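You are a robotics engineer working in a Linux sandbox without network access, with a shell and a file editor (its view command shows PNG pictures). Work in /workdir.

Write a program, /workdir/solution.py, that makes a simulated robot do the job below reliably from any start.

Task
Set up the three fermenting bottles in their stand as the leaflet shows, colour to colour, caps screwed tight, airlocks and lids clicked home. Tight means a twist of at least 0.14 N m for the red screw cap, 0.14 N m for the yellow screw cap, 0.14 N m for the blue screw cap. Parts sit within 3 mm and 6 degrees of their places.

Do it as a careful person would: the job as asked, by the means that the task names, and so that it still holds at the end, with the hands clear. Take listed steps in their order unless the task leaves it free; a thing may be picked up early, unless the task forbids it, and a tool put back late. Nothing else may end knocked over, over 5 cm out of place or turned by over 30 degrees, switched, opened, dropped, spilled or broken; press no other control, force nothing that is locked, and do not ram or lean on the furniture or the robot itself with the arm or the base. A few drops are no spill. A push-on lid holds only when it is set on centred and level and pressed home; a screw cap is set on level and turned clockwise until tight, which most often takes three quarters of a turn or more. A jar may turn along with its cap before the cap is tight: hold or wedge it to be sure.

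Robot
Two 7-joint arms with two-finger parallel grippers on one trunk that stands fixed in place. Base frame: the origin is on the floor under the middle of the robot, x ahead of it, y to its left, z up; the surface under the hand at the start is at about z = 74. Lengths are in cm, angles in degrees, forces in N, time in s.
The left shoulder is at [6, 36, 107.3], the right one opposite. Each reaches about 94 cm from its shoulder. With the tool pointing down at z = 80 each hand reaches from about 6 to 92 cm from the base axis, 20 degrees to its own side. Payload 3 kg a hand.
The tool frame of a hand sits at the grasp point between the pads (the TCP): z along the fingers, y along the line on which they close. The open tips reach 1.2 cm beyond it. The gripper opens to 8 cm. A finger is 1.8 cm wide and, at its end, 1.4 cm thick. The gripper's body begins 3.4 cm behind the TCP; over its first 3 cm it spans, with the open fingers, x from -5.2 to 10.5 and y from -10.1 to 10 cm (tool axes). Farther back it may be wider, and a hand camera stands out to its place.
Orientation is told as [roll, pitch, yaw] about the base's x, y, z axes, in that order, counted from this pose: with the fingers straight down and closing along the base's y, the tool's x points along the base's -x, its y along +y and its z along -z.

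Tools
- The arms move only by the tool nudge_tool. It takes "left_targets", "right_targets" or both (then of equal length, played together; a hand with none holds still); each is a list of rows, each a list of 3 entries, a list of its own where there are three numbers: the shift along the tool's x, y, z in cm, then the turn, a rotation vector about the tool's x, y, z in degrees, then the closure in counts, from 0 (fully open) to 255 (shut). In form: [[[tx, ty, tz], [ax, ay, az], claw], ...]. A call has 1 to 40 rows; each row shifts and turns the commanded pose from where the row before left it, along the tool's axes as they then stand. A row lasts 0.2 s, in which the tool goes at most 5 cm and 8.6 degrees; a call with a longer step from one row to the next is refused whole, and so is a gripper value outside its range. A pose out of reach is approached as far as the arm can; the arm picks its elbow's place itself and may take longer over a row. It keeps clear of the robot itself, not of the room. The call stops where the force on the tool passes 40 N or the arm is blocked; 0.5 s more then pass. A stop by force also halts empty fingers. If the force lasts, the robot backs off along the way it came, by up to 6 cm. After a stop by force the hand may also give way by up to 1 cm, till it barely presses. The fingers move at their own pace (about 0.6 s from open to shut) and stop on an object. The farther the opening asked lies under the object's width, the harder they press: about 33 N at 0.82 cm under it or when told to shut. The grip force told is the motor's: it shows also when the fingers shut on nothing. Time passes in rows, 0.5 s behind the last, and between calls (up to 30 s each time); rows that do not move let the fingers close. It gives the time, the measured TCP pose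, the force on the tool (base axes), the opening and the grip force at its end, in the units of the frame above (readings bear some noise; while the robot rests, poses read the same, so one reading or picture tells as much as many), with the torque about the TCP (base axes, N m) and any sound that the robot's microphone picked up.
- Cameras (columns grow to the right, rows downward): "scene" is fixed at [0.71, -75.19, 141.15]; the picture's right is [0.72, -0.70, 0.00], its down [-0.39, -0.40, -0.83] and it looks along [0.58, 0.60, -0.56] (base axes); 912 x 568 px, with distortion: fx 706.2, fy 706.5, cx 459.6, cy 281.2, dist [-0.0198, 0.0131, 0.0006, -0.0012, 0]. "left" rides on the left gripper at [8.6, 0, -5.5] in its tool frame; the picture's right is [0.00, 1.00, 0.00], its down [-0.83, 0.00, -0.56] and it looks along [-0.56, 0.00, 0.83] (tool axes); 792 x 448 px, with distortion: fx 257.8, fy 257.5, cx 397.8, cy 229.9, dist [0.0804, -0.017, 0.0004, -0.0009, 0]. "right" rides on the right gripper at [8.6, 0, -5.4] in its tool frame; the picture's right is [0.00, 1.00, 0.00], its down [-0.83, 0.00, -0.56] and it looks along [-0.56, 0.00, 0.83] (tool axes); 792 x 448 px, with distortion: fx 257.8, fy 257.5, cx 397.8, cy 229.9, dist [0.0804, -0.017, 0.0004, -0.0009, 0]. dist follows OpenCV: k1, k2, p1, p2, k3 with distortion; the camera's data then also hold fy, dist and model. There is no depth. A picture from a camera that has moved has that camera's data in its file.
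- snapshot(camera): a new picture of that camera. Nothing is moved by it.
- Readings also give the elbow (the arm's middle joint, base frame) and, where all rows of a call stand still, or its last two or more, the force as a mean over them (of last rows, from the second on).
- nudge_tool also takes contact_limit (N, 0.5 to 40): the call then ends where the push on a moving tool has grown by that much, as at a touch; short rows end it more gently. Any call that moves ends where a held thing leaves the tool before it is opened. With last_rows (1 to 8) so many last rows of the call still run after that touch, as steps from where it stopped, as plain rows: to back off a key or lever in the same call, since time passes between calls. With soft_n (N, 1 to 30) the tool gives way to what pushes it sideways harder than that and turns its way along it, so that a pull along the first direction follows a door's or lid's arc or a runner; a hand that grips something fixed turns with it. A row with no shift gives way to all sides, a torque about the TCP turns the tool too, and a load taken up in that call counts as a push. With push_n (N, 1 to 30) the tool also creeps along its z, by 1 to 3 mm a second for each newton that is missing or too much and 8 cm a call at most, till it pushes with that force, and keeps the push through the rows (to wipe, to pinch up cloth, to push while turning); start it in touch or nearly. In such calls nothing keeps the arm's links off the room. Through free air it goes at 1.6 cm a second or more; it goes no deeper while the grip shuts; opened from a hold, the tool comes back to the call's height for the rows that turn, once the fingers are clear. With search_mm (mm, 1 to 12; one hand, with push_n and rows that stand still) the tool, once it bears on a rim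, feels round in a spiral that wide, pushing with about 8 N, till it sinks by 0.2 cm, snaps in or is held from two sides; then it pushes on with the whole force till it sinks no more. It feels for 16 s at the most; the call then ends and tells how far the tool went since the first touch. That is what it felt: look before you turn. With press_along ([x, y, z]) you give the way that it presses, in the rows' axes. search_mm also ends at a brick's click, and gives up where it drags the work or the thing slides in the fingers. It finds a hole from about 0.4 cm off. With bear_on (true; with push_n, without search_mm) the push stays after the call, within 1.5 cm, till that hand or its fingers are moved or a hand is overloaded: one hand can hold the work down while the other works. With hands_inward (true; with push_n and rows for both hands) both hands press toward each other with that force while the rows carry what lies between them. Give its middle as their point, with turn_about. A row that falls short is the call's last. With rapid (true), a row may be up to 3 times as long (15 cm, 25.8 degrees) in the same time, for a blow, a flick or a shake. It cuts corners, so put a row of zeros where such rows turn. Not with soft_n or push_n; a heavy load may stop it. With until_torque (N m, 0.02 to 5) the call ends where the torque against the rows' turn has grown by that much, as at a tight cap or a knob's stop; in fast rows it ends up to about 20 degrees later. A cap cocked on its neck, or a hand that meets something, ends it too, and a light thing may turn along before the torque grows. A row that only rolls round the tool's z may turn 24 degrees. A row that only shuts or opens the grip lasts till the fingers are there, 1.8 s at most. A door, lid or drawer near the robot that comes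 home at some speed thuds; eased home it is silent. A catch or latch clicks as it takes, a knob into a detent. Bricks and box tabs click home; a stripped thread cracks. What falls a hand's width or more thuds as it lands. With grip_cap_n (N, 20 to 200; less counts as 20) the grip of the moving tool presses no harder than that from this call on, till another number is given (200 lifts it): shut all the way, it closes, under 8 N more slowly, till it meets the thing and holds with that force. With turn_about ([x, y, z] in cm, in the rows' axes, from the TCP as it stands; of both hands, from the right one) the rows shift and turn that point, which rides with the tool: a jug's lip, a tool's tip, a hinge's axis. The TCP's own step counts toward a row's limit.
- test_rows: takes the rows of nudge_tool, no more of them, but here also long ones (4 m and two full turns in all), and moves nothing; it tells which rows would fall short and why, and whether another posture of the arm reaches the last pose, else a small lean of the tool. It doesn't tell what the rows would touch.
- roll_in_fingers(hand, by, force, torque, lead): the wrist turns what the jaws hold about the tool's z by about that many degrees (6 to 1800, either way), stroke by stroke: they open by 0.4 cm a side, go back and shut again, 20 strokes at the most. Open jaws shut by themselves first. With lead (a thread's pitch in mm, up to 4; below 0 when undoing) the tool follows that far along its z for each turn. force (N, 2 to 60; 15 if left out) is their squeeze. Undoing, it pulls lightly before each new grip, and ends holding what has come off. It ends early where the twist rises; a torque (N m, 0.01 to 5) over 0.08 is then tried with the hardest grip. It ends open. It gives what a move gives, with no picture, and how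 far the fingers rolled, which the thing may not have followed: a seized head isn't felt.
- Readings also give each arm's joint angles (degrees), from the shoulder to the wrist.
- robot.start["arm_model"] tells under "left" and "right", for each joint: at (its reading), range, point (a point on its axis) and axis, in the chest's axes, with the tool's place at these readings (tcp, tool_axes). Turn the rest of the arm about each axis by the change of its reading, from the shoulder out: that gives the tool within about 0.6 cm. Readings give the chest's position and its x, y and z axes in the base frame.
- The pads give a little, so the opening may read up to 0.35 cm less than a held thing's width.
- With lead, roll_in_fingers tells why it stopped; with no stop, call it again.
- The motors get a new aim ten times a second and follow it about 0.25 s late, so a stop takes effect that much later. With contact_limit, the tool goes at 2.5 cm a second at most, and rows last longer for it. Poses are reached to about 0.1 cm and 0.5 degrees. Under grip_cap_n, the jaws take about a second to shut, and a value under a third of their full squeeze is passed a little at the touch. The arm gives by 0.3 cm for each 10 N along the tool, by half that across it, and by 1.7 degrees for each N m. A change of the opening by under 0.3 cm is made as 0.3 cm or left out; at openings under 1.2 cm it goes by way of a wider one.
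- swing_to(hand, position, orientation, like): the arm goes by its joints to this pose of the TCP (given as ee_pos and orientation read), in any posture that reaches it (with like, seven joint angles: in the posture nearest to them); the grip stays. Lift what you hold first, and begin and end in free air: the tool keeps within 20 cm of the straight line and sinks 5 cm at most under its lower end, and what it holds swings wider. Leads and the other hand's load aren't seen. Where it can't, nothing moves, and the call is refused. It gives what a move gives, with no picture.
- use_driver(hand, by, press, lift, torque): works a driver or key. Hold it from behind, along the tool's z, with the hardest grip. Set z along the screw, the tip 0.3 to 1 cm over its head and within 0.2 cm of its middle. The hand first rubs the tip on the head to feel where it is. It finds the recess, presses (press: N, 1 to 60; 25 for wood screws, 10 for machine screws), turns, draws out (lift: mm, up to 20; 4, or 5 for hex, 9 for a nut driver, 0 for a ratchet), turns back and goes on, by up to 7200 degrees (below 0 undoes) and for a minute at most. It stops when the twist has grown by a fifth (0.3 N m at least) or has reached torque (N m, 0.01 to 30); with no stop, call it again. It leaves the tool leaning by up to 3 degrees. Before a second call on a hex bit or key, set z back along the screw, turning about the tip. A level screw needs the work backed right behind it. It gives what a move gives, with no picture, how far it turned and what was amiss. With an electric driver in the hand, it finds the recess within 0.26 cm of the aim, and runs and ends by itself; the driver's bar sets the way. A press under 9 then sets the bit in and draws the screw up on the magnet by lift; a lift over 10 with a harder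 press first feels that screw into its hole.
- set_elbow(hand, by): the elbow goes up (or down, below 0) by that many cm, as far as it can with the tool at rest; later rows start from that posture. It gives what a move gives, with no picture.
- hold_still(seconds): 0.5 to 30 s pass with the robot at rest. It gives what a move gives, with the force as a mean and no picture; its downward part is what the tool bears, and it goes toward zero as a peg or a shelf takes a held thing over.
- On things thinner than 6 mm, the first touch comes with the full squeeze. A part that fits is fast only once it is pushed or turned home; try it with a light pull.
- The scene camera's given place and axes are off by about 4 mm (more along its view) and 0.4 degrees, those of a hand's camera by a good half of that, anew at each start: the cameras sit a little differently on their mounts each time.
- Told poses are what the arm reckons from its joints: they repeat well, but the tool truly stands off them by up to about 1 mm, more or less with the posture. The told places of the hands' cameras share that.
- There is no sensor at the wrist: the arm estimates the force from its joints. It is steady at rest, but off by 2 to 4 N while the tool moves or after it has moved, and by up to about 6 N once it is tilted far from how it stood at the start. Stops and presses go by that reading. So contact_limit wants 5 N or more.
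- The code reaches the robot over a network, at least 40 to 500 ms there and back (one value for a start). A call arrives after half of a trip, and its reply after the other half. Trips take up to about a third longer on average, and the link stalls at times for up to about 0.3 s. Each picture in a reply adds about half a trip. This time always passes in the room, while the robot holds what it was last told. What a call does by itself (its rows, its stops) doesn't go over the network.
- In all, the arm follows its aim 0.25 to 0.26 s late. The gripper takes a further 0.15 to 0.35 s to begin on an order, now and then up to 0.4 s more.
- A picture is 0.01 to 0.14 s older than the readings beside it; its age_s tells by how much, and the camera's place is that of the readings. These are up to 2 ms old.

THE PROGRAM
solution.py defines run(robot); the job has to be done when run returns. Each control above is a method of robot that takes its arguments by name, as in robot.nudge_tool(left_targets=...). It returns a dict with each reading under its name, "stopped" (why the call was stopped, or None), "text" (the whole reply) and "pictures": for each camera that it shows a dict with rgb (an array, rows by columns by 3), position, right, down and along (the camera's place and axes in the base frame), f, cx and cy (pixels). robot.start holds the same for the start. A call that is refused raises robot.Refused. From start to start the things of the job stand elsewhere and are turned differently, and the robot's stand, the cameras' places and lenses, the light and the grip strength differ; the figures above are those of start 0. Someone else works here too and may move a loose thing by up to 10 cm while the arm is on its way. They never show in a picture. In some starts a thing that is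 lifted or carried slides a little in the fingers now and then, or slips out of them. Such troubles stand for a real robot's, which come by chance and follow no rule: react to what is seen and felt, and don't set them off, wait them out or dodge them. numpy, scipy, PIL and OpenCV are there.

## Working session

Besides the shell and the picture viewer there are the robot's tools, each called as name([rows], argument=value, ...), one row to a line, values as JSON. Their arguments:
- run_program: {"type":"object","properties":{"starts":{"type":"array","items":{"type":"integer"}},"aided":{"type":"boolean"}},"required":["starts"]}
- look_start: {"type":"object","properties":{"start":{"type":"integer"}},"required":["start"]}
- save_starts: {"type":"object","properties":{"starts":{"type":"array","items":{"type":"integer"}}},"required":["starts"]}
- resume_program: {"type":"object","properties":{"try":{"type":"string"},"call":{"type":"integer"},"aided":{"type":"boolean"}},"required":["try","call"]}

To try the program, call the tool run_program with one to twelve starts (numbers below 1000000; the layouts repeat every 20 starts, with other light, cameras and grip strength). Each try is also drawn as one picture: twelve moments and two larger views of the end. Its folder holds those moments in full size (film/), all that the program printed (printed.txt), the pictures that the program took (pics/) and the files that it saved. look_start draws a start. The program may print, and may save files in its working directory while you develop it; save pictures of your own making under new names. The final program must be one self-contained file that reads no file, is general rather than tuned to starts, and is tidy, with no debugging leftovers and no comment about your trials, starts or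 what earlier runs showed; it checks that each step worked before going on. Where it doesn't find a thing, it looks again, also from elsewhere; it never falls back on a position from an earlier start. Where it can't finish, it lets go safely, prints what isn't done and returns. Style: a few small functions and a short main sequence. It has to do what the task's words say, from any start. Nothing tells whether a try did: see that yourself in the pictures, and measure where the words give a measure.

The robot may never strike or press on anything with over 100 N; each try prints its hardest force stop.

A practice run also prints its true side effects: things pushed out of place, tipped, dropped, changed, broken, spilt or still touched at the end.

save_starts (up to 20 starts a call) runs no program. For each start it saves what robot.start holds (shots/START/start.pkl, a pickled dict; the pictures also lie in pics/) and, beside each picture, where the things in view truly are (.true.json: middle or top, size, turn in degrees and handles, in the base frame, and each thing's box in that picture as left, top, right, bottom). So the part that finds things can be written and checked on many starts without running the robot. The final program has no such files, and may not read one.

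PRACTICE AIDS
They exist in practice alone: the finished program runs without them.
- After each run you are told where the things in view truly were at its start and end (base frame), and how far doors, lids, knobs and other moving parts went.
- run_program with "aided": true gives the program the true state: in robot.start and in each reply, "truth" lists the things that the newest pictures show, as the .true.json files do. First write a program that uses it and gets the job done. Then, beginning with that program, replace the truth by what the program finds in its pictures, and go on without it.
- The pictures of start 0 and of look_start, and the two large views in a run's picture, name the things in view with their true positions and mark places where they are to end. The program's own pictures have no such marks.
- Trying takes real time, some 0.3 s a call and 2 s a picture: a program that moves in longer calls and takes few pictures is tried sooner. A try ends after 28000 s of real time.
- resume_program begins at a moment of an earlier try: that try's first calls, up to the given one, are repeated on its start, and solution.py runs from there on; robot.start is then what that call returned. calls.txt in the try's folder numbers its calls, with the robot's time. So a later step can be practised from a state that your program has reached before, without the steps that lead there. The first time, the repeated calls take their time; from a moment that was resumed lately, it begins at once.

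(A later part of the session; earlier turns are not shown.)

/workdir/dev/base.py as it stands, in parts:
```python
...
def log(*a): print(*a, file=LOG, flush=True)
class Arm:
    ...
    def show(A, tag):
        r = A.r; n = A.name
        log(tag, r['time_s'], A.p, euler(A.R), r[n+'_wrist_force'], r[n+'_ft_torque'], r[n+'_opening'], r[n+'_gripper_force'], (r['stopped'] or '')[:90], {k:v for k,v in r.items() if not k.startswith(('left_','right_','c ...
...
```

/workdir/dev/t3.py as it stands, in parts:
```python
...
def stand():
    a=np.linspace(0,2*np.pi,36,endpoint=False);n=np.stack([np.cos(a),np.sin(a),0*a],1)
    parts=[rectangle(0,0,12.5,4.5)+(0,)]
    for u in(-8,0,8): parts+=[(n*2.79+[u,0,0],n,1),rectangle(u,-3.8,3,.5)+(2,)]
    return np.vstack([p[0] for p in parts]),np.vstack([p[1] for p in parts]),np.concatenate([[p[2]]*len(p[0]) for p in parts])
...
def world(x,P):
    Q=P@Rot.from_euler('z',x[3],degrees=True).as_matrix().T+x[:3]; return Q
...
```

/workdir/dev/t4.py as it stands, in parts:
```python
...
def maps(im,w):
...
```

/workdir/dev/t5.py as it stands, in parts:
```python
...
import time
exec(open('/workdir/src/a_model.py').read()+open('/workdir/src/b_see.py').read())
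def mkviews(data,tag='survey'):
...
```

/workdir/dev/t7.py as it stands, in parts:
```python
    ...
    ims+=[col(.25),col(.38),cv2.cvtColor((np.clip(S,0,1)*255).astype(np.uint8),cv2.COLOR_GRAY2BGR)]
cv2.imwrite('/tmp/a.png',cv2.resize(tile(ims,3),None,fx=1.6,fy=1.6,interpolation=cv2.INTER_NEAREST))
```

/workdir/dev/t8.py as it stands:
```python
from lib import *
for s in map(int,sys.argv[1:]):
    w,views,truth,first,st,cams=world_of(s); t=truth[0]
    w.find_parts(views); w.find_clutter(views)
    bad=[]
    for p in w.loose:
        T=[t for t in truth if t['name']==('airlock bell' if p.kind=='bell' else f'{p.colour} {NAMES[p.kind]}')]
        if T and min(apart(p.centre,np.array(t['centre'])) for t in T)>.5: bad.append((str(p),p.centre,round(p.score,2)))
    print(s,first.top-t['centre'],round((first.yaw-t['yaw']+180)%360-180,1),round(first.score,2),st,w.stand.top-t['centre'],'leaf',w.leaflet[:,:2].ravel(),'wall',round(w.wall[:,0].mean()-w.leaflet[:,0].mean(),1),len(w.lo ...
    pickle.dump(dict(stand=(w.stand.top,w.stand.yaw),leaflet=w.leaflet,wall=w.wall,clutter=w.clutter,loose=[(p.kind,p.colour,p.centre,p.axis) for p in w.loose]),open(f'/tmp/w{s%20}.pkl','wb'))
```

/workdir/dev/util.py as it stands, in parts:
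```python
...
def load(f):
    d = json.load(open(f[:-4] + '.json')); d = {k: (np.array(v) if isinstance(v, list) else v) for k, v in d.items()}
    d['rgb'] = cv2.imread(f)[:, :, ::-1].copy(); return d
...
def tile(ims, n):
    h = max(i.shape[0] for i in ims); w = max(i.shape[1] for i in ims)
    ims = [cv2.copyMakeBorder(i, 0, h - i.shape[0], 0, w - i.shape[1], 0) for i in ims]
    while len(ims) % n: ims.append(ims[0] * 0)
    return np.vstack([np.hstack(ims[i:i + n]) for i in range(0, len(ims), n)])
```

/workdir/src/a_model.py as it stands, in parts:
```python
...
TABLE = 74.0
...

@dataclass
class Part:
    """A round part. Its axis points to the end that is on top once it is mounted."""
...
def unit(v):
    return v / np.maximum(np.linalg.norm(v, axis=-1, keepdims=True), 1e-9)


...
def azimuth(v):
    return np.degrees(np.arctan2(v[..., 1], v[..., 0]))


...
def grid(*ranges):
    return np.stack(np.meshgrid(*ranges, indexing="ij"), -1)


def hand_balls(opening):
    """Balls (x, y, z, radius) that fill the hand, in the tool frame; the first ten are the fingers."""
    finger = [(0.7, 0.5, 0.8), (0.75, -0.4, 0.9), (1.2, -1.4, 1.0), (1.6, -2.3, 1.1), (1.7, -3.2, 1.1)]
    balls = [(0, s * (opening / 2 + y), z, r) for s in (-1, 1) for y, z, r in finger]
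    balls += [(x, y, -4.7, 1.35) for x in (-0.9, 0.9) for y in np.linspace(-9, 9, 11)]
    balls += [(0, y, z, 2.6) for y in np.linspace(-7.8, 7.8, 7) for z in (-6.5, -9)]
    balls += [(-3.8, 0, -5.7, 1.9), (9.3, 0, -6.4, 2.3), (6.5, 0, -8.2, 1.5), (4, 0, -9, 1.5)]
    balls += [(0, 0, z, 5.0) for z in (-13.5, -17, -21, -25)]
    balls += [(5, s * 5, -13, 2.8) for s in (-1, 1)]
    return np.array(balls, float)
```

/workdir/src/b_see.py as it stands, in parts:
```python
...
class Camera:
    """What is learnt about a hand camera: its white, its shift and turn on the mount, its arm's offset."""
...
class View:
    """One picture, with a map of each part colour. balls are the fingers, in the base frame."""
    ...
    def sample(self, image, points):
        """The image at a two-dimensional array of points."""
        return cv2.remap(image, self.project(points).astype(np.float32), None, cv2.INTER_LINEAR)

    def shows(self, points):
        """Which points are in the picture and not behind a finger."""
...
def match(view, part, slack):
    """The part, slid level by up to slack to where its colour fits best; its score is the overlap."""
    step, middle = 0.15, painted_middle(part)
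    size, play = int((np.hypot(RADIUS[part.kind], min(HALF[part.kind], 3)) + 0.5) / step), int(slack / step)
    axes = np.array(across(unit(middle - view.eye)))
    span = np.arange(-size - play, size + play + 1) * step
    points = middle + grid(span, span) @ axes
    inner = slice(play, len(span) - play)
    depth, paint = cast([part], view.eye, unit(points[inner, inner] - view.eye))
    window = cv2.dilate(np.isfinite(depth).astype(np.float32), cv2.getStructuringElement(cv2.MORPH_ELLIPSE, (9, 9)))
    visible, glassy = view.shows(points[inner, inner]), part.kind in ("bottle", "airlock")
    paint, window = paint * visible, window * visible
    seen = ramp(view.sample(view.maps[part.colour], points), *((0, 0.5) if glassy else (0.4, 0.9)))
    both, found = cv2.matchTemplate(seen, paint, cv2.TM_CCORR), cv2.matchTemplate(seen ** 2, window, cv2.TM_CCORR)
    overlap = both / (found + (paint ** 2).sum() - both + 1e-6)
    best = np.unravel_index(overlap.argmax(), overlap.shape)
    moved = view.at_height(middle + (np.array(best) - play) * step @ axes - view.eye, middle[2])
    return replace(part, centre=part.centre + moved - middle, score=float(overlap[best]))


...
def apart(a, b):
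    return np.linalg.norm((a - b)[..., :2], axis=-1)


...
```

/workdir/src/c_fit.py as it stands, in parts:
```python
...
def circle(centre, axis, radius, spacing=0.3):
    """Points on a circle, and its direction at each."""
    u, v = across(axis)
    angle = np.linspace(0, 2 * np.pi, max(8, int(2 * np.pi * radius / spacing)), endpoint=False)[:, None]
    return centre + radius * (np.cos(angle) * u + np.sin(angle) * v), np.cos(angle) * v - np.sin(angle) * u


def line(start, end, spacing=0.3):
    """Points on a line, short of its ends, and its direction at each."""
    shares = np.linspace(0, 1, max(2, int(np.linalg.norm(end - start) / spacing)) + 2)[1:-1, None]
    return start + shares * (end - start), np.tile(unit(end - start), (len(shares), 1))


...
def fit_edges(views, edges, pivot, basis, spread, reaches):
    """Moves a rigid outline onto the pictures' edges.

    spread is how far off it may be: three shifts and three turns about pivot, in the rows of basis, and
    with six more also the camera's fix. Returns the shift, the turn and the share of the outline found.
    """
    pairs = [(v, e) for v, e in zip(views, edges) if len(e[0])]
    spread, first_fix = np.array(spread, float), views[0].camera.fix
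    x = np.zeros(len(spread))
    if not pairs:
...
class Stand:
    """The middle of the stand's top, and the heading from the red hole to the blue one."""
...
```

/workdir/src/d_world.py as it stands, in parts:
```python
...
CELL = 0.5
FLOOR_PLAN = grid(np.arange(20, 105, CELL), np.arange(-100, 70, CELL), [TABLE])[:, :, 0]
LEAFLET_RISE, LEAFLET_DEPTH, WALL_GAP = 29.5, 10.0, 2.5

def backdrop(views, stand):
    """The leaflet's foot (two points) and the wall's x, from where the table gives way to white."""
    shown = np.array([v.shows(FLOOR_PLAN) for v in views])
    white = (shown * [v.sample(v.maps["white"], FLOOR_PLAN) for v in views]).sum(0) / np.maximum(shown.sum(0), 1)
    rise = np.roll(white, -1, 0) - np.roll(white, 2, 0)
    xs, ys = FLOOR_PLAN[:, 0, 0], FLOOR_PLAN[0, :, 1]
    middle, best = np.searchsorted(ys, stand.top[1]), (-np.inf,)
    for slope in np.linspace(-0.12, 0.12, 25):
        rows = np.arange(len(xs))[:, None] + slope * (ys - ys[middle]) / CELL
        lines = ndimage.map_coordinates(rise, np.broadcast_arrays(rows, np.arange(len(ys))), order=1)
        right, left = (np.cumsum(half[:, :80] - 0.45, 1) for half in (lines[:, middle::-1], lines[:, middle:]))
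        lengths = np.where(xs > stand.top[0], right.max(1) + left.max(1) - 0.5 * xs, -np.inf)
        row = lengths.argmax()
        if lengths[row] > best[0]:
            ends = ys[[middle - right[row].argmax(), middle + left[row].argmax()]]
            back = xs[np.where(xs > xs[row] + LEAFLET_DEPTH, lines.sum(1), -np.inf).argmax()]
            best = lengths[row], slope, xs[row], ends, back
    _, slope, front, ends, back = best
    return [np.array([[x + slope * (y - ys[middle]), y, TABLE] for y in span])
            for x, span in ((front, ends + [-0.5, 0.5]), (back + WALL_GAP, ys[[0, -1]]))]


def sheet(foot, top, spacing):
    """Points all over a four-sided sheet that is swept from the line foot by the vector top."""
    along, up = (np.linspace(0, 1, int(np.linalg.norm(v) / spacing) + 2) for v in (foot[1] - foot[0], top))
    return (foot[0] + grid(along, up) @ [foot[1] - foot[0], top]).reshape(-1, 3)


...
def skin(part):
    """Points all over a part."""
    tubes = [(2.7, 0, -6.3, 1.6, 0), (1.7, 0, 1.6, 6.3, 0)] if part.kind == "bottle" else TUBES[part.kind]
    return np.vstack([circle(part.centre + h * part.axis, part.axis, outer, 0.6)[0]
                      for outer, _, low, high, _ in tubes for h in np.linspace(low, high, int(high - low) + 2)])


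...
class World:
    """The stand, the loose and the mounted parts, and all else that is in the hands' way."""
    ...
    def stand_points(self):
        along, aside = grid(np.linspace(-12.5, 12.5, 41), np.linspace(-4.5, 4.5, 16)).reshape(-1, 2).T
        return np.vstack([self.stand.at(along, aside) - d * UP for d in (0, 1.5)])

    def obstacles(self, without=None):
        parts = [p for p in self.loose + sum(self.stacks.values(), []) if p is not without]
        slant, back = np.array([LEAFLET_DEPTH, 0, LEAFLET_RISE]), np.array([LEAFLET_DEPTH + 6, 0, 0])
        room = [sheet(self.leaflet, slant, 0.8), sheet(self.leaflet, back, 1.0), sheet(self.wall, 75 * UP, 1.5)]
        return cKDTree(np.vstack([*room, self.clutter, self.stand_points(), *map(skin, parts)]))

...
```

```bash
cd /workdir && python - <<'EOF'
import re
p='src/d_world.py'; s=open(p).read()
a=s.index('def backdrop'); b=s.index('def sheet')
s=s[:a]+'''def backdrop(views, stand):
    """The feet of the leaflet and of the wall (two points each), from where the table gives way to white."""
    shown = np.array([v.shows(FLOOR_PLAN) for v in views])
    white = (shown * [v.sample(v.maps["white"], FLOOR_PLAN) for v in views]).sum(0) / np.maximum(shown.sum(0), 1)
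    rise = np.roll(white, -1, 0) - np.roll(white, 2, 0)
    xs, ys = FLOOR_PLAN[:, 0, 0], FLOOR_PLAN[0, :, 1]
    middle = np.searchsorted(ys, stand.top[1])
    tracks = xs[:, None] + np.linspace(-0.12, 0.12, 25)[:, None, None] * (ys - ys[middle])
    lines = ndimage.map_coordinates(rise, np.broadcast_arrays((tracks - xs[0]) / CELL, np.arange(len(ys))), order=1)
    right, left = (np.cumsum(half[..., :80] - 0.45, -1) for half in (lines[..., middle::-1], lines[..., middle:]))
    front = peak(np.where(xs > stand.top[0], right.max(-1) + left.max(-1) - 0.5 * xs, -np.inf))
    back = peak(np.where(xs > xs[front[1]] + LEAFLET_DEPTH, lines.sum(-1), -np.inf))
    ends = [middle - right[front].argmax() - 1, middle + left[front].argmax() + 1]
    return [np.array([[track[i], ys[i], TABLE] for i in span])
            for track, span in ((tracks[front], ends), (tracks[back] + WALL_GAP, [0, -1]))]


'''+s[b:]
s=s.replace('''    def obstacles(self, without=None):
        parts = [p for p in self.loose + sum(self.stacks.values(), []) if p is not without]
''','''    def obstacles(self, without=()):
        parts = [p for p in self.loose + sum(self.stacks.values(), []) if p not in without]
''')
open(p,'w').write(s)
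p='src/a_model.py'; s=open(p).read()
s=s.replace('@dataclass\nclass Part','@dataclass(eq=False)\nclass Part')
s=s.replace('''def hand_balls''','''def peak(values):
    return np.unravel_index(values.argmax(), values.shape)


def hand_balls''')
open(p,'w').write(s)
p='src/b_see.py'; s=open(p).read()
s=s.replace('best = np.unravel_index(overlap.argmax(), overlap.shape)','best = peak(overlap)')
open(p,'w').write(s)
EOF
export OMP_NUM_THREADS=1; cd dev; (python t8.py 20 21 22 23 24 25 26 27 28 29 > /tmp/o1.txt 2>&1 & python t8.py 30 31 32 33 34 35 36 37 38 39 > /tmp/o2.txt 2>&1; wait); cat /tmp/o1.txt /tmp/o2.txt | cut -c1-200; python -c "
import pickle
for i in range(20): print(i, pickle.load(open(f'/tmp/w{i}.pkl','rb'))['wall'][:,0].round(1), end='; ')"
```

```text
20 [-0.35 -0.11  1.5 ] -0.5 0.85 [0.98, 0.97] [-0.1   0.08  1.5 ] leaf [ 77.5 -27.5  77.5  16.5] wall 19.0 18 0.76 0
21 [ 0.02 -0.14  1.5 ] 0.0 0.71 [0.98, 0.97] [0.17 0.01 1.5 ] leaf [ 73. -19.  73.  25.] wall 19.0 18 0.8 0
22 [ 0.33 -0.08  1.5 ] -0.5 0.56 [0.97, 0.95] [0.05 0.03 1.5 ] leaf [ 75.78 -20.    77.1   24.  ] wall 20.1 18 0.81 0
23 [0.02 0.1  1.5 ] 0.2 0.83 [0.97, 0.98] [-0.15 -0.05  1.5 ] leaf [ 77.5 -28.   77.5  15.5] wall 19.0 18 0.75 0
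24 [0.04 0.11 1.5 ] -0.2 0.64 [0.98, 0.96] [0.04 0.14 1.5 ] leaf [ 69.8 -21.   72.   23. ] wall 20.6 18 0.82 0
25 [-0.12 -0.08  1.5 ] 0.3 0.71 [0.97, 0.97] [-0.15  0.02  1.5 ] leaf [ 60.36 -43.    62.08   0.  ] wall 20.3 18 0.69 0
26 [-0.27  0.02  1.5 ] 0.5 0.63 [0.97, 0.98] [-0.14  0.08  1.5 ] leaf [ 77.5 -28.   77.5  16. ] wall 19.0 18 0.77 0
27 [-0.24 -0.06  1.5 ] 0.1 0.9 [0.98, 0.97] [-0.   -0.08  1.5 ] leaf [ 72.5 -38.   72.5   6. ] wall 19.0 18 0.81 0
28 [-0.33  0.27  1.5 ] 0.3 0.64 [0.98, 0.97] [-0.12  0.08  1.5 ] leaf [ 76.28 -33.5   77.57   9.5 ] wall 19.6 18 0.78 0
29 [-0.06 -0.17  1.5 ] -0.4 0.83 [0.97, 0.96] [-0.11  0.05  1.5 ] leaf [ 77.  -23.5  77.   20. ] wall 19.4 18 0.79 0
30 [ 0.1  -0.29  1.5 ] 0.4 0.48 [0.96, 0.97] [-0.27 -0.07  1.5 ] leaf [ 76.5 -18.5  76.5  25. ] wall 20.0 18 0.81 0
31 [-0.29  0.04  1.5 ] 0.0 0.71 [0.98, 0.97] [0.07 0.07 1.5 ] leaf [ 77.55 -24.5   75.35  19.5 ] wall 20.1 18 0.78 0
32 [-0.02 -0.18  1.5 ] -1.8 0.49 [0.98, 0.96] [ 0.08 -0.07  1.5 ] leaf [ 72.5 -23.   72.5  20.5] wall 19.0 18 0.8 0
33 [-0.14 -0.07  1.5 ] -0.1 0.64 [0.96, 0.98] [ 0.12 -0.05  1.5 ] leaf [ 66.31 -27.5   65.44  16.  ] wall 21.1 18 0.72 0
34 [-0.01 -0.14  1.5 ] -0.2 0.46 [0.98, 0.98] [0.18 0.1  1.5 ] leaf [ 67.5 -32.5  67.5  10.5] wall 19.5 18 0.71 0
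35 [-0.27 -0.41  1.5 ] 0.3 0.51 [0.97, 0.97] [-0.06 -0.1   1.5 ] leaf [ 72.5 -33.   72.5  10.5] wall 19.0 18 0.77 0
36 [ 0.11 -0.3   1.5 ] -0.6 0.76 [0.97, 0.96] [-0.01  0.11  1.5 ] leaf [ 72.5 -18.   72.5  26. ] wall 19.0 18 0.8 0
37 [-0.1  -0.26  1.5 ] 0.3 0.59 [0.96, 0.96] [ 0.06 -0.1   1.5 ] leaf [ 62.16 -42.    60.85   1.5 ] wall 20.5 18 0.79 0
38 [ 0.06 -0.22  1.5 ] 0.3 0.65 [0.97, 0.96] [-0.03 -0.15  1.5 ] leaf [ 72.5 -22.5  72.5  20.5] wall 19.0 18 0.79 0
39 [-0.1  -0.21  1.5 ] 0.0 0.55 [0.98, 0.96] [-0.02 -0.15  1.5 ] leaf [ 67.5 -38.   67.5   5.5] wall 19.5 18 0.78 0
0 [96.5 96.5]; 1 [92. 92.]; 2 [96.5 96.5]; 3 [96.5 96.5]; 4 [91.5 91.5]; 5 [81.5 81.5]; 6 [96.5 96.5]; 7 [91.5 91.5]; 8 [96.5 96.5]; 9 [95.5 97.2]; 10 [96.5 96.5]; 11 [96.5 96.5]; 12 [91.5 91.5]; 13 [87. 87.]; 14 [87. 87.]; 15 [91.5 91.5]; 16 [91.5 91.5]; 17 [82. 82.]; 18 [91.5 91.5]; 19 [87. 87.]; 
```

```bash
cd /workdir && cat runs/010_start0/solution.py | sed -n '50,200p'; cut -c1-170 runs/010_start0/log.txt | head -70; grep -i "fall short" -r runs/*/log.txt | head -5 | cut -c1-600
```

```text
    def up(s, z): return s.go([s.cp[0], s.cp[1], z])
    def grip(s, claw, **kw):
        s.claw = claw
        return s.send([[Z,Z,claw]], **kw)
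    def width(s, w): return s.grip(int(round(255*(1-w/8))))
    def snap(s): return s.robot.snapshot(camera=s.name)
def rel(r):
    d={t['name']:t for t in r['truth']}
    b,c=d['red brew bottle'],d['red screw cap']
    return (b['yaw'],b['tilt'],'rel',(c['yaw']-b['yaw'])%360, round(c['centre'][2]-b['centre'][2],1))
def run(robot):
    R = Arm(robot, 'right'); L = Arm(robot, 'left')
    L.width(4.6); L.go([63.42,8.42,87.75], ori(0,0,0)); L.grip(255); L.show('regrip')
    L.up(108); L.go([55,5,108]); L.show('up')
    R.go([55,-20,105],ori(0,0,90)); R.go([55,-12,101],ori(0,-85,90)); R.show('side'); R.snap()
    R.go([55,5,99.3]); R.snap(); R.grip(255); R.show('hold'); log(rel(R.r))
    robot.snapshot(camera='scene')
    for d in [-3]*25+[3]*25+[1.5]*10:
        r=L.send([[Z,[0,0,d],255]]); 
        log(d, euler(L.R)[2].round(1), r['left_ft_torque'][2], r['right_ft_torque'][2], rel(r), r.get('sound'), r['stopped'])
    log(r['text'])
regrip 216.8 [63.43  8.39 87.76] [-0.3 -0.3  0.1] [0.3, 2.1, 1.7] [-0.05, 0.1, -0.09] 3.59 33.1  {}
up 220.1 [ 54.93   5.07 107.97] [-0.3 -0.4  0.1] [-0.3, 1.3, 0.7] [-0.14, -0.09, -0.11] 3.59 32.9  {}
side 226.7 [ 55.07 -12.   101.  ] [  1.2 -85.   88.7] [1.1, -1.5, 0.2] [-0.09, 0.26, 0.2] 8.01 0.1  {}
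hold 233.2 [54.99  4.91 99.25] [  3.3 -85.   86.7] [0.7, -0.6, -0.4] [-0.02, 0.34, 0.21] 5.3 33.0  {}
(142.0, 1, 'rel', 148.0, 6.1)
-3 2.8 -0.28 0.43 (143.0, 1, 'rel', 147.0, 6.1) None None
-3 5.8 -0.4 0.51 (143.0, 1, 'rel', 149.0, 6.1) None None
-3 8.7 -0.47 0.46 (143.0, 1, 'rel', 152.0, 6.1) None None
-3 11.7 -0.44 0.45 (143.0, 1, 'rel', 155.0, 6.1) None None
-3 14.5 -0.31 0.42 (143.0, 1, 'rel', 158.0, 6.1) None None
-3 17.6 -0.26 0.46 (143.0, 1, 'rel', 161.0, 6.1) None None
-3 20.8 -0.17 0.34 (143.0, 1, 'rel', 164.0, 6.1) None None
-3 23.7 -0.17 0.3 (143.0, 1, 'rel', 167.0, 6.1) None None
-3 26.9 -0.25 0.17 (143.0, 1, 'rel', 170.0, 6.1) None None
-3 29.8 -0.23 0.21 (143.0, 1, 'rel', 173.0, 6.1) None None
-3 33.0 -0.3 0.14 (142.0, 1, 'rel', 177.0, 6.1) None None
-3 36.2 -0.12 0.15 (142.0, 1, 'rel', 180.0, 6.1) None None
-3 39.1 -0.11 0.1 (142.0, 1, 'rel', 183.0, 6.1) None None
-3 42.0 -0.15 0.19 (142.0, 1, 'rel', 186.0, 6.1) None None
-3 45.0 -0.11 0.15 (142.0, 1, 'rel', 189.0, 6.1) None None
-3 48.1 -0.16 0.21 (142.0, 1, 'rel', 192.0, 6.1) None None
-3 51.0 -0.13 0.32 (142.0, 1, 'rel', 195.0, 6.1) None None
-3 54.3 -0.1 0.35 (142.0, 1, 'rel', 198.0, 6.1) None None
-3 57.3 -0.09 0.37 (142.0, 1, 'rel', 201.0, 6.1) None None
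-3 60.2 -0.17 0.26 (142.0, 1, 'rel', 204.0, 6.1) None None
-3 63.0 -0.08 0.28 (142.0, 1, 'rel', 207.0, 6.1) None None
-3 66.2 -0.14 0.32 (142.0, 1, 'rel', 210.0, 6.1) None None
-3 69.1 -0.2 0.41 (142.0, 1, 'rel', 213.0, 6.1) None None
-3 72.2 -0.21 0.26 (142.0, 1, 'rel', 216.0, 6.1) None None
-3 75.3 -0.21 0.09 (142.0, 1, 'rel', 219.0, 6.1) None None
3 72.2 -0.14 0.14 (142.0, 1, 'rel', 216.0, 6.1) None None
3 69.3 -0.04 0.13 (142.0, 1, 'rel', 213.0, 6.1) None None
3 66.4 -0.19 -0.06 (142.0, 1, 'rel', 211.0, 6.1) None None
3 63.2 -0.08 -0.04 (142.0, 1, 'rel', 207.0, 6.1) None None
3 60.1 -0.06 0.12 (142.0, 1, 'rel', 204.0, 6.1) None None
3 57.1 -0.15 0.07 (142.0, 1, 'rel', 201.0, 6.1) None None
3 54.2 -0.07 0.06 (142.0, 1, 'rel', 198.0, 6.1) None None
3 51.0 -0.11 0.06 (142.0, 1, 'rel', 195.0, 6.1) None None
3 48.4 -0.13 -0.06 (142.0, 1, 'rel', 192.0, 6.1) None None
3 45.1 -0.09 -0.12 (142.0, 1, 'rel', 189.0, 6.1) None None
3 42.3 0.02 -0.08 (142.0, 1, 'rel', 186.0, 6.1) None None
3 39.1 -0.19 -0.02 (142.0, 1, 'rel', 183.0, 6.1) None None
3 36.0 -0.15 -0.06 (142.0, 1, 'rel', 180.0, 6.1) None None
3 33.2 -0.09 0.08 (142.0, 1, 'rel', 177.0, 6.1) None None
3 30.2 -0.08 0.04 (142.0, 1, 'rel', 174.0, 6.1) None None
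3 27.3 0.03 -0.22 (142.0, 1, 'rel', 171.0, 6.1) None None
3 24.4 0.01 -0.11 (142.0, 1, 'rel', 168.0, 6.1) None None
3 21.2 0.15 -0.25 (142.0, 1, 'rel', 165.0, 6.1) None None
3 18.4 0.04 -0.19 (142.0, 1, 'rel', 163.0, 6.1) None None
3 15.4 -0.11 0.04 (142.0, 1, 'rel', 159.0, 6.0) None None
3 12.4 0.17 -0.22 (142.0, 1, 'rel', 156.0, 6.1) None None
3 9.4 0.04 -0.26 (142.0, 1, 'rel', 153.0, 6.0) None None
3 6.5 0.2 -0.22 (142.0, 1, 'rel', 151.0, 6.0) None None
3 3.6 0.14 -0.17 (142.0, 1, 'rel', 148.0, 6.1) None None
3 1.9 0.74 -0.76 (141.0, 1, 'rel', 147.0, 6.0) None None
1.5 0.1 0.67 -0.55 (141.0, 1, 'rel', 148.0, 6.1) None None
1.5 -1.3 0.71 -0.62 (141.0, 1, 'rel', 148.0, 6.1) None None
1.5 -3.4 0.48 -0.55 (141.0, 1, 'rel', 148.0, 6.1) None None
1.5 -4.8 0.58 -0.56 (141.0, 1, 'rel', 148.0, 6.1) None None
1.5 -6.2 0.44 -0.57 (141.0, 1, 'rel', 148.0, 6.1) None None
1.5 -8.0 0.42 -0.48 (141.0, 1, 'rel', 148.0, 6.1) None None
1.5 -9.3 0.33 -0.42 (142.0, 1, 'rel', 147.0, 6.0) None None
1.5 -11.0 0.19 -0.38 (142.0, 1, 'rel', 147.0, 6.1) None None
1.5 -12.5 0.41 -0.43 (142.0, 1, 'rel', 147.0, 6.1) None None
1.5 -14.1 0.37 -0.43 (142.0, 1, 'rel', 147.0, 6.0) None None
time_s: 300.5
left_ee_pos: [54.95, 5.09, 108.02]
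left_orientation: [0.0, -0.3, -14.1]
left_wrist_force: [1.8, 1.1, 0.3]
left_ft_torque: [0.09, 0.23, 0.37]
```

```bash
cd /workdir && cat > src/e_arm.py <<'EOF'
# ---------------------------------------------------------------- moving

# A pose is [x, y, z, roll, pitch, yaw] of the TCP; its yaw counts on past a half turn, as the wrist does.

class Failed(Exception):
    """A step did not work."""


def frame(poses):
    """The tool's axes at poses, as columns."""
    turned = Rotation.from_euler("xyz", poses[..., 3:].reshape(-1, 3), degrees=True).as_matrix()
    return (turned * [-1, 1, -1]).reshape(*poses.shape[:-1], 3, 3)


def raised(poses, height):
    return poses + np.multiply.outer(height, [0, 0, 1, 0, 0, 0])


def spun(poses, clockwise):
    return poses - np.multiply.outer(clockwise, [0, 0, 0, 0, 0, 1])


def trail(poses, step=4.5, swing=8.0):
    """Poses from the first through all the others, at most step cm and swing degrees apart."""
    way = [poses[0]]
    for start, end in zip(poses, poses[1:]):
        count = max(np.linalg.norm((end - start).reshape(2, 3), axis=1) / [step, swing])
        way.extend(np.linspace(start, end, int(count) + 2)[1:])
    return np.array(way)


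def carried(poses, points):
    """Where points of the tool frame are at poses."""
    return poses[..., None, :3] + points @ np.swapaxes(frame(poses), -1, -2)


def in_tool(pose, part):
    return replace(part, centre=(part.centre - pose[:3]) @ frame(pose), axis=part.axis @ frame(pose))


def in_room(pose, part):
    return replace(part, centre=pose[:3] + frame(pose) @ part.centre, axis=frame(pose) @ part.axis)


class Arm:
    """One arm with its gripper and camera. held is the part in its fingers, in the tool frame."""

    def __init__(self, robot, side):
        self.robot, self.side, self.sign = robot, side, 1 if side == "left" else -1
        self.shoulder = np.add(robot.start["chest position"], robot.start["arm_model"][side]["point"][0])
        self.camera = Camera(robot.start["pictures"][side])
        self.reply, self.claw, self.held, self.heard = robot.start, 0, None, ""
        self.aim = self.pose

    def read(self, name):
        return np.array(self.reply[f"{self.side}_{name}"], float)

    @property
    def pose(self):
        pose = np.append(self.read("ee_pos") + self.camera.offset, self.read("orientation"))
        yaw = azimuth(pose[:3] - self.shoulder) + self.sign * self.read("joint angles")[6]
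        return spun(pose, 360 * round((pose[5] - yaw) / 360))

    def rows(self, poses, step, swing):
        way = trail([self.aim, *poses], step, swing)
        back = np.swapaxes(frame(way[:-1]), 1, 2)
        shifts = (back @ np.diff(way[:, :3], axis=0)[..., None])[..., 0]
        turns = Rotation.from_matrix(back @ frame(way[1:])).as_rotvec(degrees=True)
        return [[s, t, self.claw] for s, t in zip(shifts.tolist(), turns.tolist())]

    def can_follow(self, poses):
        answer = self.robot.test_rows(**{f"{self.side}_targets": self.rows(poses, 40, 60)})
        log("   test", self.side, poses[-1], str(answer.get(f"{self.side} hand would fall short"))[:200]) if f"{self.side} hand would fall short" in answer else None  # DBG
        return f"{self.side} hand would fall short" not in answer

    def move(self, pose, step=4.5, swing=8.0, **options):
        """Moves straight toward a pose; returns why the arm stopped, if it did."""
        rows = self.rows([pose], step, swing)
        while rows:
            self.reply = self.robot.nudge_tool(**{f"{self.side}_targets": rows[:40]}, **options)
            self.heard += self.reply.get("heard", "")
            rows = [] if self.reply["stopped"] else rows[40:]
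        miss = self.pose - pose
        lost = self.reply["stopped"] or np.linalg.norm(miss[:3]) > 1.5 or abs(miss[3:]).max() > 3
        self.aim = self.pose if lost or "push_n" in options else pose + 0.3 * miss
        show(self, pose, options)  # DBG
        return self.reply["stopped"]

    def go(self, *poses):
        """Moves through free air."""
        for pose in poses:
            if abs(pose - self.aim).max() > 0.2 and (self.move(pose) or np.linalg.norm((self.pose - pose)[:3]) > 1.5):
                raise Failed(f"the {self.side} arm did not get where it was sent")

    def lower(self, pose):
        """Moves to a pose, or until the tool touches something; returns how far it stayed above."""
        for _ in range(4):
            before = self.read("wrist_force")[2]
            if not self.move(pose, step=0.4, contact_limit=6) or self.read("wrist_force")[2] - before > 5:
                break
        return self.pose[2] - pose[2]

    def grip(self, width):
        self.claw = int(255 * (1 - min(width, 8) / 8))
        self.move(self.aim)

    def look(self):
        picture = self.robot.snapshot(camera=self.side)["pictures"][self.side]
        fingers = hand_balls(self.read("opening"))[:10]
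        fingers[:, :3] = carried(self.pose, fingers[:, :3])
        keep(self, picture, fingers)  # DBG
        return View(picture, self.camera, fingers)

    def balls(self, opening, held=None):
        """Balls that fill the hand and what it holds."""
        if held is None:
            return hand_balls(opening)
        radius, half = RADIUS[held.kind], HALF[held.kind]
        heights = np.linspace(-1, 1, int(2 * half / radius) + 1) * max(half - 0.7 * radius, 0)
        return np.vstack([hand_balls(opening), [[*(held.centre + h * held.axis), radius] for h in heights]])

    def poses(self, pitch, yaws):
        """Poses at the origin, for any place; see wound."""
        return grid([0.0], [0], [0], [0], [pitch], yaws).reshape(-1, 6)

    def twist(self, poses):
        """How far the last joint stands from the middle of its range."""
        return poses[..., 5] - azimuth(poses[..., :3] - self.shoulder) + 45 * self.sign

    def wound(self, poses):
        """The same poses, with their yaws counted as the wrist can take them."""
        return spun(poses, 360 * np.round(self.twist(poses) / 360))

    def strain(self, poses):
        """A cost that rises toward the ends of the arm's reach and of its last joint's range."""
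        fingers = frame(poses)[..., 2]
        flange = poses[..., :3] - 20.7 * fingers - self.shoulder
        reach = np.linalg.norm(flange - 8.8 * unit(np.cross(fingers, np.cross(UP, flange))), axis=-1)
        margins = np.array([(72 - reach) / 1.2, (reach - 16) / 3, (164 - abs(self.twist(poses))) / 10])
        return 4 * np.exp(-margins.clip(-9)).sum(0)


EOF
cat > src/f_plan.py <<'EOF'
# ---------------------------------------------------------------- planning

# Where a part is held: how far up its axis, and how far beyond the TCP that point lies.
HOLD = {"bottle": (5.0, 0), "ring": (0.15, 0.8), "cap": (-0.1, 0.5), "airlock": (0.7, 0), "bell": (1.05, 0.6), "lid": (0.05, 0.5)}
WIDTH = {"bottle": 3.0, "ring": 4.4, "cap": 3.65, "airlock": 3.0, "bell": 1.8, "lid": 3.6}
# How far over its seat a part first meets what takes it.
ENTRY = {"bottle": 2.0, "ring": 2.9, "cap": 1.5, "airlock": 1.8, "bell": 3.0, "lid": 1.7}
PLAY, HOVER, TOO_DEAR = 1.0, 6.0, 9.0
YAWS = np.arange(0, 360, 10.0)


def crowding(obstacles, poses, balls, scale=0.6):
    """A cost that rises as the balls, carried through each row of poses, come near anything."""
    points = carried(poses, balls[:, :3])
    gaps = obstacles.query(points, distance_upper_bound=12)[0]
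    gaps[..., 10:] = np.minimum(gaps, points[..., 2] - TABLE)[..., 10:]
    return 6 * np.exp(-(gaps - balls[:, 3]).min((-1, -2)) / scale)


def ranked(arm, obstacles, poses, balls):
    """(cost, pose) for coming down on each of the poses, the cheapest first."""
    poses = arm.wound(poses)
    descents = raised(poses[:, None], np.linspace(0, HOVER, 4))
    costs = crowding(obstacles, descents, balls) + arm.strain(descents).max(1) + 0.002 * abs(arm.twist(poses))
    return [(costs[i], poses[i]) for i in costs.argsort() if costs[i] < TOO_DEAR]


def grasps(part, pitch):
    """Poses at which the fingers, at this pitch, hold a part across its axis."""
    yaws = [azimuth(part.axis) + 180 * (pitch < 0)] if part.lying else YAWS
    poses, (height, depth) = grid([0.0], [0], [0], [0], [pitch], yaws).reshape(-1, 6), HOLD[part.kind]
    poses[:, :3] = part.centre + height * part.axis - depth * frame(poses)[..., 2]
    lowest = 1.2 * np.cos(np.radians(pitch)) + 0.9 * abs(np.sin(np.radians(pitch)))
    poses[:, 2] = np.maximum(poses[:, 2], TABLE + 0.2 + lowest)
    return poses


def settings(held, centre, yaws=YAWS):
    """Poses that bring a held part upright to a place."""
    pitch = np.degrees(np.arctan2(held.axis[0], -held.axis[2]))
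    poses = grid([0.0], [0], [0], [0], [pitch], yaws).reshape(-1, 6)
    poses[:, :3] = centre - frame(poses) @ held.centre
    return poses


def routes(arm, obstacles, goal):
    """Ways to a pose, up, across and down, perhaps drawn back on the way; the safest first."""
    ways = []
    for height, farthest in grid([98, 103, 108], [100, 70, 60, 50, 40]).reshape(-1, 2):
        corners = np.array([arm.aim, goal])
        corners[:, 0], corners[:, 2] = corners[:, 0].clip(max=farthest), corners[:, 2].clip(min=height)
        way = trail([arm.aim, *corners, goal], 2.5, 12)
        cost = crowding(obstacles, way, arm.balls(arm.read("opening"), arm.held), 2.0) + arm.strain(way).max()
        ways.append((cost + 0.005 * len(way), [*corners, goal]))
    return [way for _, way in sorted(ways, key=lambda w: w[0])]


def travel(arm, world, goal):
    way = next((w for w in routes(arm, world.obstacles(), goal)[:6] if arm.can_follow(w)), None)
    if way is None:
        raise Failed(f"the {arm.side} arm finds no way")
    arm.go(*way)


def reachable(arm, choices):
    """The cheapest of the ranked poses that the arm confirms it can come down on."""
    for _, pose in choices[:12:2]:
        via = np.array([arm.aim, pose])
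        via[:, 0], via[:, 2] = via[:, 0].clip(max=60), via[:, 2].clip(min=103)
        if arm.can_follow([*via, raised(pose, HOVER), pose]):
            return pose


def ways_to_set(arm, world, held, seat):
    own = [stack for stack in world.stacks.values() if stack and apart(stack[-1].centre, seat.centre) < 1]
    return ranked(arm, world.obstacles(sum(own, [])), settings(held, seat.centre), hand_balls(WIDTH[held.kind] + PLAY))


def plans(arms, world, part, seat):
    """(cost, arm, ways to grasp the part, ways to set it on its seat) for each arm and pitch, the cheapest first."""
    obstacles, found = world.obstacles([part]), []
    for arm in arms:
        for pitch in (-25, -18, 25, 35, 45) if part.lying else range(-36, 49, 12):
            picks = ranked(arm, obstacles, grasps(part, pitch), hand_balls(WIDTH[part.kind] + PLAY))
            puts = picks and ways_to_set(arm, world, in_tool(picks[0][1], part), seat)
            if puts:
                found.append((picks[0][0] + puts[0][0] + 0.012 * (abs(pitch) + abs(puts[0][1][4])), arm, picks, puts))
    return sorted(found, key=lambda plan: plan[0])


EOF
cat > dev/p1.py <<'EOF'
from lib import *
class Robot:
    def __init__(s,l): s.start=pickle.load(open(f'/workdir/shots/{l}/start.pkl','rb'))
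def load_world(l):
    d=pickle.load(open(f'/tmp/w{l}.pkl','rb')); w=World(); w.stand=Stand(*d['stand']); w.leaflet,w.wall,w.clutter=d['leaflet'],d['wall'],d['clutter']
    w.loose=[Part(*p) for p in d['loose']]; return w
if __name__=='__main__':
  for l in map(int,sys.argv[1:]):
    w=load_world(l); r=Robot(l); arms=[Arm(r,s) for s in('left','right')]; out=[]; t0=time.process_time()
    for kind in STEPS:
        for c in ('yellow','red','blue'):
            seat=w.seat(kind,c); part=[p for p in w.loose if (p.kind,p.colour)==(kind,seat.colour)][0]
            P=plans(arms,w,part,seat)
            if not P: out.append(f'NONE {part} {part.centre}')
            else:
                cost,arm,picks,puts=P[0]
                if picks[0][0]>1.5 or puts[0][0]>1.5 or (not part.lying and abs(picks[0][1][4])>12) or (part.lying and picks[0][1][4]<0): out.append(f'{part} {part.centre[:2].round()} {arm.side[0]} {picks[0][0]:.1f}+{puts[0][0]:.1f} p{picks[0][1][4]:.0f}')
            w.loose.remove(part); w.stacks[c].append(seat)
    print(l,round(time.process_time()-t0),'; '.join(out))
EOF
export OMP_NUM_THREADS=1; cd dev; (python p1.py 0 1 2 3 4 5 6 7 8 9 > /tmp/o1.txt 2>&1 & python p1.py 10 11 12 13 14 15 16 17 18 19 > /tmp/o2.txt 2>&1; wait); cat /tmp/o1.txt /tmp/o2.txt
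```

```text
0 9 yellow ring [87. 23.] l 1.7+0.9 p-24; blue ring [62. 34.] l 1.0+0.8 p24; yellow airlock [ 57. -32.] l 2.8+0.8 p-25; red airlock [ 60. -55.] r 1.7+2.8 p45; NONE blue airlock [ 85.37 -44.83  75.5 ]; NONE white bell [ 76.07 -55.51  75.55]; NONE white bell [ 72.81 -16.52  75.55]
1 11 red bottle [68. 39.] l 1.3+0.0 p-24; red ring [59. 36.] l 0.7+0.0 p-24; blue ring [68.  9.] l 6.4+0.0 p12; NONE yellow cap [42.78  6.82 75.15]; yellow airlock [ 54. -16.] r 7.0+2.1 p25; NONE red airlock [ 65.44 -14.62  75.5 ]; blue airlock [ 72. -43.] r 5.3+0.0 p45; white bell [ 58. -28.] r 1.0+0.1 p-24; red lid [46. -2.] l 2.3+0.1 p24
2 11 blue ring [54. 14.] l 4.7+0.1 p12; blue cap [58. 35.] l 1.7+0.1 p24; NONE red airlock [ 75.11 -24.25  75.5 ]; NONE blue airlock [ 62.94 -30.52  75.5 ]; white bell [64. 17.] l 0.8+0.0 p-24; white bell [69. -7.] r 7.7+0.1 p-24
3 8 yellow ring [64. -3.] r 2.0+0.4 p-24; red ring [50. 37.] l 0.7+0.1 p-24; red cap [62. 30.] l 3.2+0.1 p-24; NONE yellow airlock [ 57.65 -40.35  75.5 ]; NONE red airlock [ 81.74 -51.79  75.5 ]; blue airlock [ 58. -33.] r 0.3+0.8 p-18; NONE white bell [ 64.32 -24.63  75.55]; NONE white bell [ 66.38 -36.27  75.55]
4 11 yellow ring [41.  9.] l 0.7+0.3 p-24; NONE yellow cap [65.35 41.46 75.15]; NONE yellow airlock [ 71.87 -36.76  75.5 ]; NONE red airlock [ 67.32 -49.71  75.5 ]; NONE blue airlock [ 76.37 -30.4   75.5 ]; white bell [ 56. -24.] r 1.0+0.0 p-24
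5 13 NONE yellow airlock [ 59.96 -70.69  75.5 ]; NONE red airlock [ 67.92 -65.36  75.5 ]; NONE blue airlock [ 54.32 -30.94  75.5 ]
6 9 red ring [60. 29.] l 2.0+0.1 p-24; NONE yellow airlock [69.95 -6.38 75.5 ]; NONE red airlock [ 78.88 -51.42  75.5 ]; blue airlock [ 63. -40.] r 5.6+0.4 p45; NONE white bell [ 65.6  -32.24  75.55]; NONE white bell [63.74 -5.09 75.55]; NONE white bell [ 69.09 -12.59  75.55]; yellow lid [ 63. -54.] r 1.1+0.1 p-24; blue lid [ 59. -15.] l 0.6+0.3 p36
7 9 red ring [65.  3.] r 0.7+0.1 p36; yellow cap [48. -3.] l 1.2+0.2 p-24; red cap [ 44. -20.] r 2.4+0.1 p12; NONE yellow airlock [ 66.97 -20.91  75.5 ]; NONE red airlock [ 66.88 -33.7   75.5 ]; NONE blue airlock [ 74.97 -45.46  75.5 ]; white bell [ 57. -49.] r 2.6+0.1 p-36; yellow lid [ 55. -34.] r 2.1+0.0 p0
8 10 yellow bottle [87. 16.] l 0.1+0.0 p-36; NONE yellow airlock [ 48.04 -16.38  75.5 ]; red airlock [ 63. -60.] r 0.8+0.1 p-25; NONE blue airlock [ 87.03 -47.91  75.5 ]; blue lid [ 71. -21.] r 4.8+0.0 p12
9 8 NONE yellow ring [70.78 -4.93 74.5 ]; blue ring [78. 31.] l 6.2+0.4 p0; red cap [48.  7.] r 2.3+0.0 p12; yellow airlock [ 53. -21.] r 0.4+0.3 p-18; NONE red airlock [ 81.53 -40.75  75.5 ]; NONE blue airlock [ 71.25 -49.09  75.5 ]; white bell [ 64. -21.] r 2.7+0.2 p-36; yellow lid [ 58. -44.] r 0.6+0.1 p-24; red lid [48. -3.] r 5.3+0.0 p12
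10 11 red ring [71. 34.] l 3.6+0.5 p24; NONE blue ring [64.   40.33 74.5 ]; red cap [64. 28.] l 1.6+0.3 p-24; yellow airlock [ 63. -45.] r 1.6+0.9 p-18; red airlock [ 47. -26.] r 5.2+2.3 p-18; NONE yellow lid [ 79.07 -42.59  75.  ]
11 11 red ring [75. 43.] l 1.0+0.4 p36; blue cap [68. 35.] l 0.4+0.0 p24; NONE yellow airlock [ 51.71 -32.06  75.5 ]; red airlock [ 53. -39.] r 5.4+0.3 p-18; NONE blue airlock [ 82.1  -39.22  75.5 ]; white bell [ 72. -19.] r 0.9+0.0 p-24; red lid [ 64. -36.] r 2.2+0.1 p-24; blue lid [ 45. -27.] r 0.8+0.0 p-24
12 9 yellow bottle [65. 33.] l 0.6+0.2 p24; yellow cap [54. 34.] l 2.0+0.1 p-24; red cap [66. 14.] l 0.6+0.1 p-24; NONE red airlock [ 79.75 -40.64  75.5 ]; NONE blue airlock [ 60.03 -16.72  75.5 ]; white bell [ 54. -26.] r 0.2+0.1 p-24; yellow lid [ 77. -34.] r 0.8+0.1 p24; red lid [ 48. -13.] r 1.8+0.1 p0; blue lid [ 61. -25.] r 3.5+0.1 p24
13 11 yellow ring [57. 11.] r 1.0+0.8 p36; blue ring [59. 20.] l 2.1+0.1 p-12; blue cap [76. 22.] l 1.5+0.0 p0; yellow airlock [ 50. -46.] r 0.1+0.5 p-18; NONE red airlock [ 57.62 -42.67  75.5 ]; NONE blue airlock [ 72.09 -32.97  75.5 ]; NONE white bell [ 70.42 -48.04  75.55]
14 8 red bottle [58. 16.] r 1.6+0.1 p0; blue ring [51.  8.] r 0.3+0.2 p36; NONE red cap [60.81  3.02 75.15]; blue cap [54. 28.] r 1.9+0.1 p48; NONE yellow airlock [ 54.65 -36.51  75.5 ]; red airlock [ 50. -44.] r 0.5+0.6 p-18; NONE blue airlock [ 61.17 -28.73  75.5 ]; NONE white bell [ 69.83 -36.28  75.55]; NONE blue lid [62.04 -7.73 75.  ]
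15 9 red cap [58. 29.] l 2.8+0.1 p-12; blue cap [52. 27.] l 1.3+0.1 p-24; NONE yellow airlock [ 74.05 -37.65  75.5 ]; NONE red airlock [ 54.85 -48.04  75.5 ]; NONE blue airlock [ 63.95 -42.09  75.5 ]; yellow lid [ 68. -31.] r 3.7+0.0 p-24; NONE red lid [ 67.72 -11.81  75.  ]
16 10 NONE yellow ring [67.56  4.27 74.5 ]; blue ring [77. 31.] l 4.5+0.3 p-12; red cap [48. -3.] l 1.0+0.1 p24; NONE yellow airlock [ 46.21 -17.91  75.5 ]; NONE red airlock [ 75.38 -25.11  75.5 ]; white bell [ 55. -20.] r 0.3+0.1 p-24; white bell [43. -3.] l 1.7+0.0 p0; yellow lid [ 66. -17.] r 4.1+0.1 p24
17 10 NONE yellow ring [ 56.31 -26.76  74.5 ]; yellow airlock [ 67. -67.] r 1.1+0.4 p-25; red airlock [ 48. -42.] r 3.1+0.3 p25; NONE blue airlock [ 64.41 -48.4   75.5 ]; white bell [ 51. -48.] r 0.5+0.1 p24; NONE white bell [ 56.18 -32.98  75.55]; white bell [ 51. -56.] r 2.0+0.1 p-24; red lid [ 38. -20.] l 1.2+0.0 p-24
18 7 NONE red ring [65.47 12.02 74.5 ]; yellow cap [58. 32.] l 1.3+0.1 p-24; red cap [43.  9.] r 5.5+0.0 p0; yellow airlock [ 44. -17.] l 3.0+0.4 p25; NONE red airlock [ 75.77 -28.67  75.5 ]; NONE blue airlock [ 52.52 -30.3   75.5 ]; NONE white bell [ 68.05 -22.38  75.55]; NONE white bell [ 73.74 -44.69  75.55]
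19 11 blue ring [51. 28.] l 1.3+0.1 p-24; NONE red airlock [ 57.61 -22.7   75.5 ]; blue airlock [ 45. -56.] r 0.1+0.1 p-18; NONE white bell [ 52.61 -16.41  75.55]; red lid [ 50. -29.] r 0.9+0.1 p-24
```

```bash
cd /workdir/dev && cat > p2.py <<'EOF'
from p1 import *
def draw(w,views=None,S=5):
    im=np.full((int(85*S),int(150*S),3),255,np.uint8)
    px=lambda p:(int((60-p[1])*S),int((105-p[0])*S))
    for p in w.clutter[np.argsort(w.clutter[:,2])]:
        h=p[2]-74; c=cv2.applyColorMap(np.uint8([[min(255,h*10)]]),cv2.COLORMAP_JET)[0,0]; cv2.circle(im,px(p),2,tuple(int(x) for x in c),-1)
    for p in w.stand_points(): cv2.circle(im,px(p),1,(100,150,200),-1)
    cv2.line(im,px(w.leaflet[0]),px(w.leaflet[1]),(0,0,0),2); cv2.line(im,px(w.wall[0]),px(w.wall[1]),(0,0,0),1)
    C=dict(red=(0,0,255),yellow=(0,200,230),blue=(255,0,0),white=(120,120,120))
    for p in w.loose:
        for q in skin(p): cv2.circle(im,px(q),0,C[p.colour],-1)
        cv2.putText(im,p.kind[:2],px(p.centre+[1,-2,0]),0,.35,(0,0,0),1)
    return im
if __name__=='__main__':
    cv2.imwrite('/tmp/a.png',tile([draw(load_world(int(l))) for l in sys.argv[1:]],2))
EOF
python p2.py 0 3 4 14 18 17
```

```text
(no output)
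```

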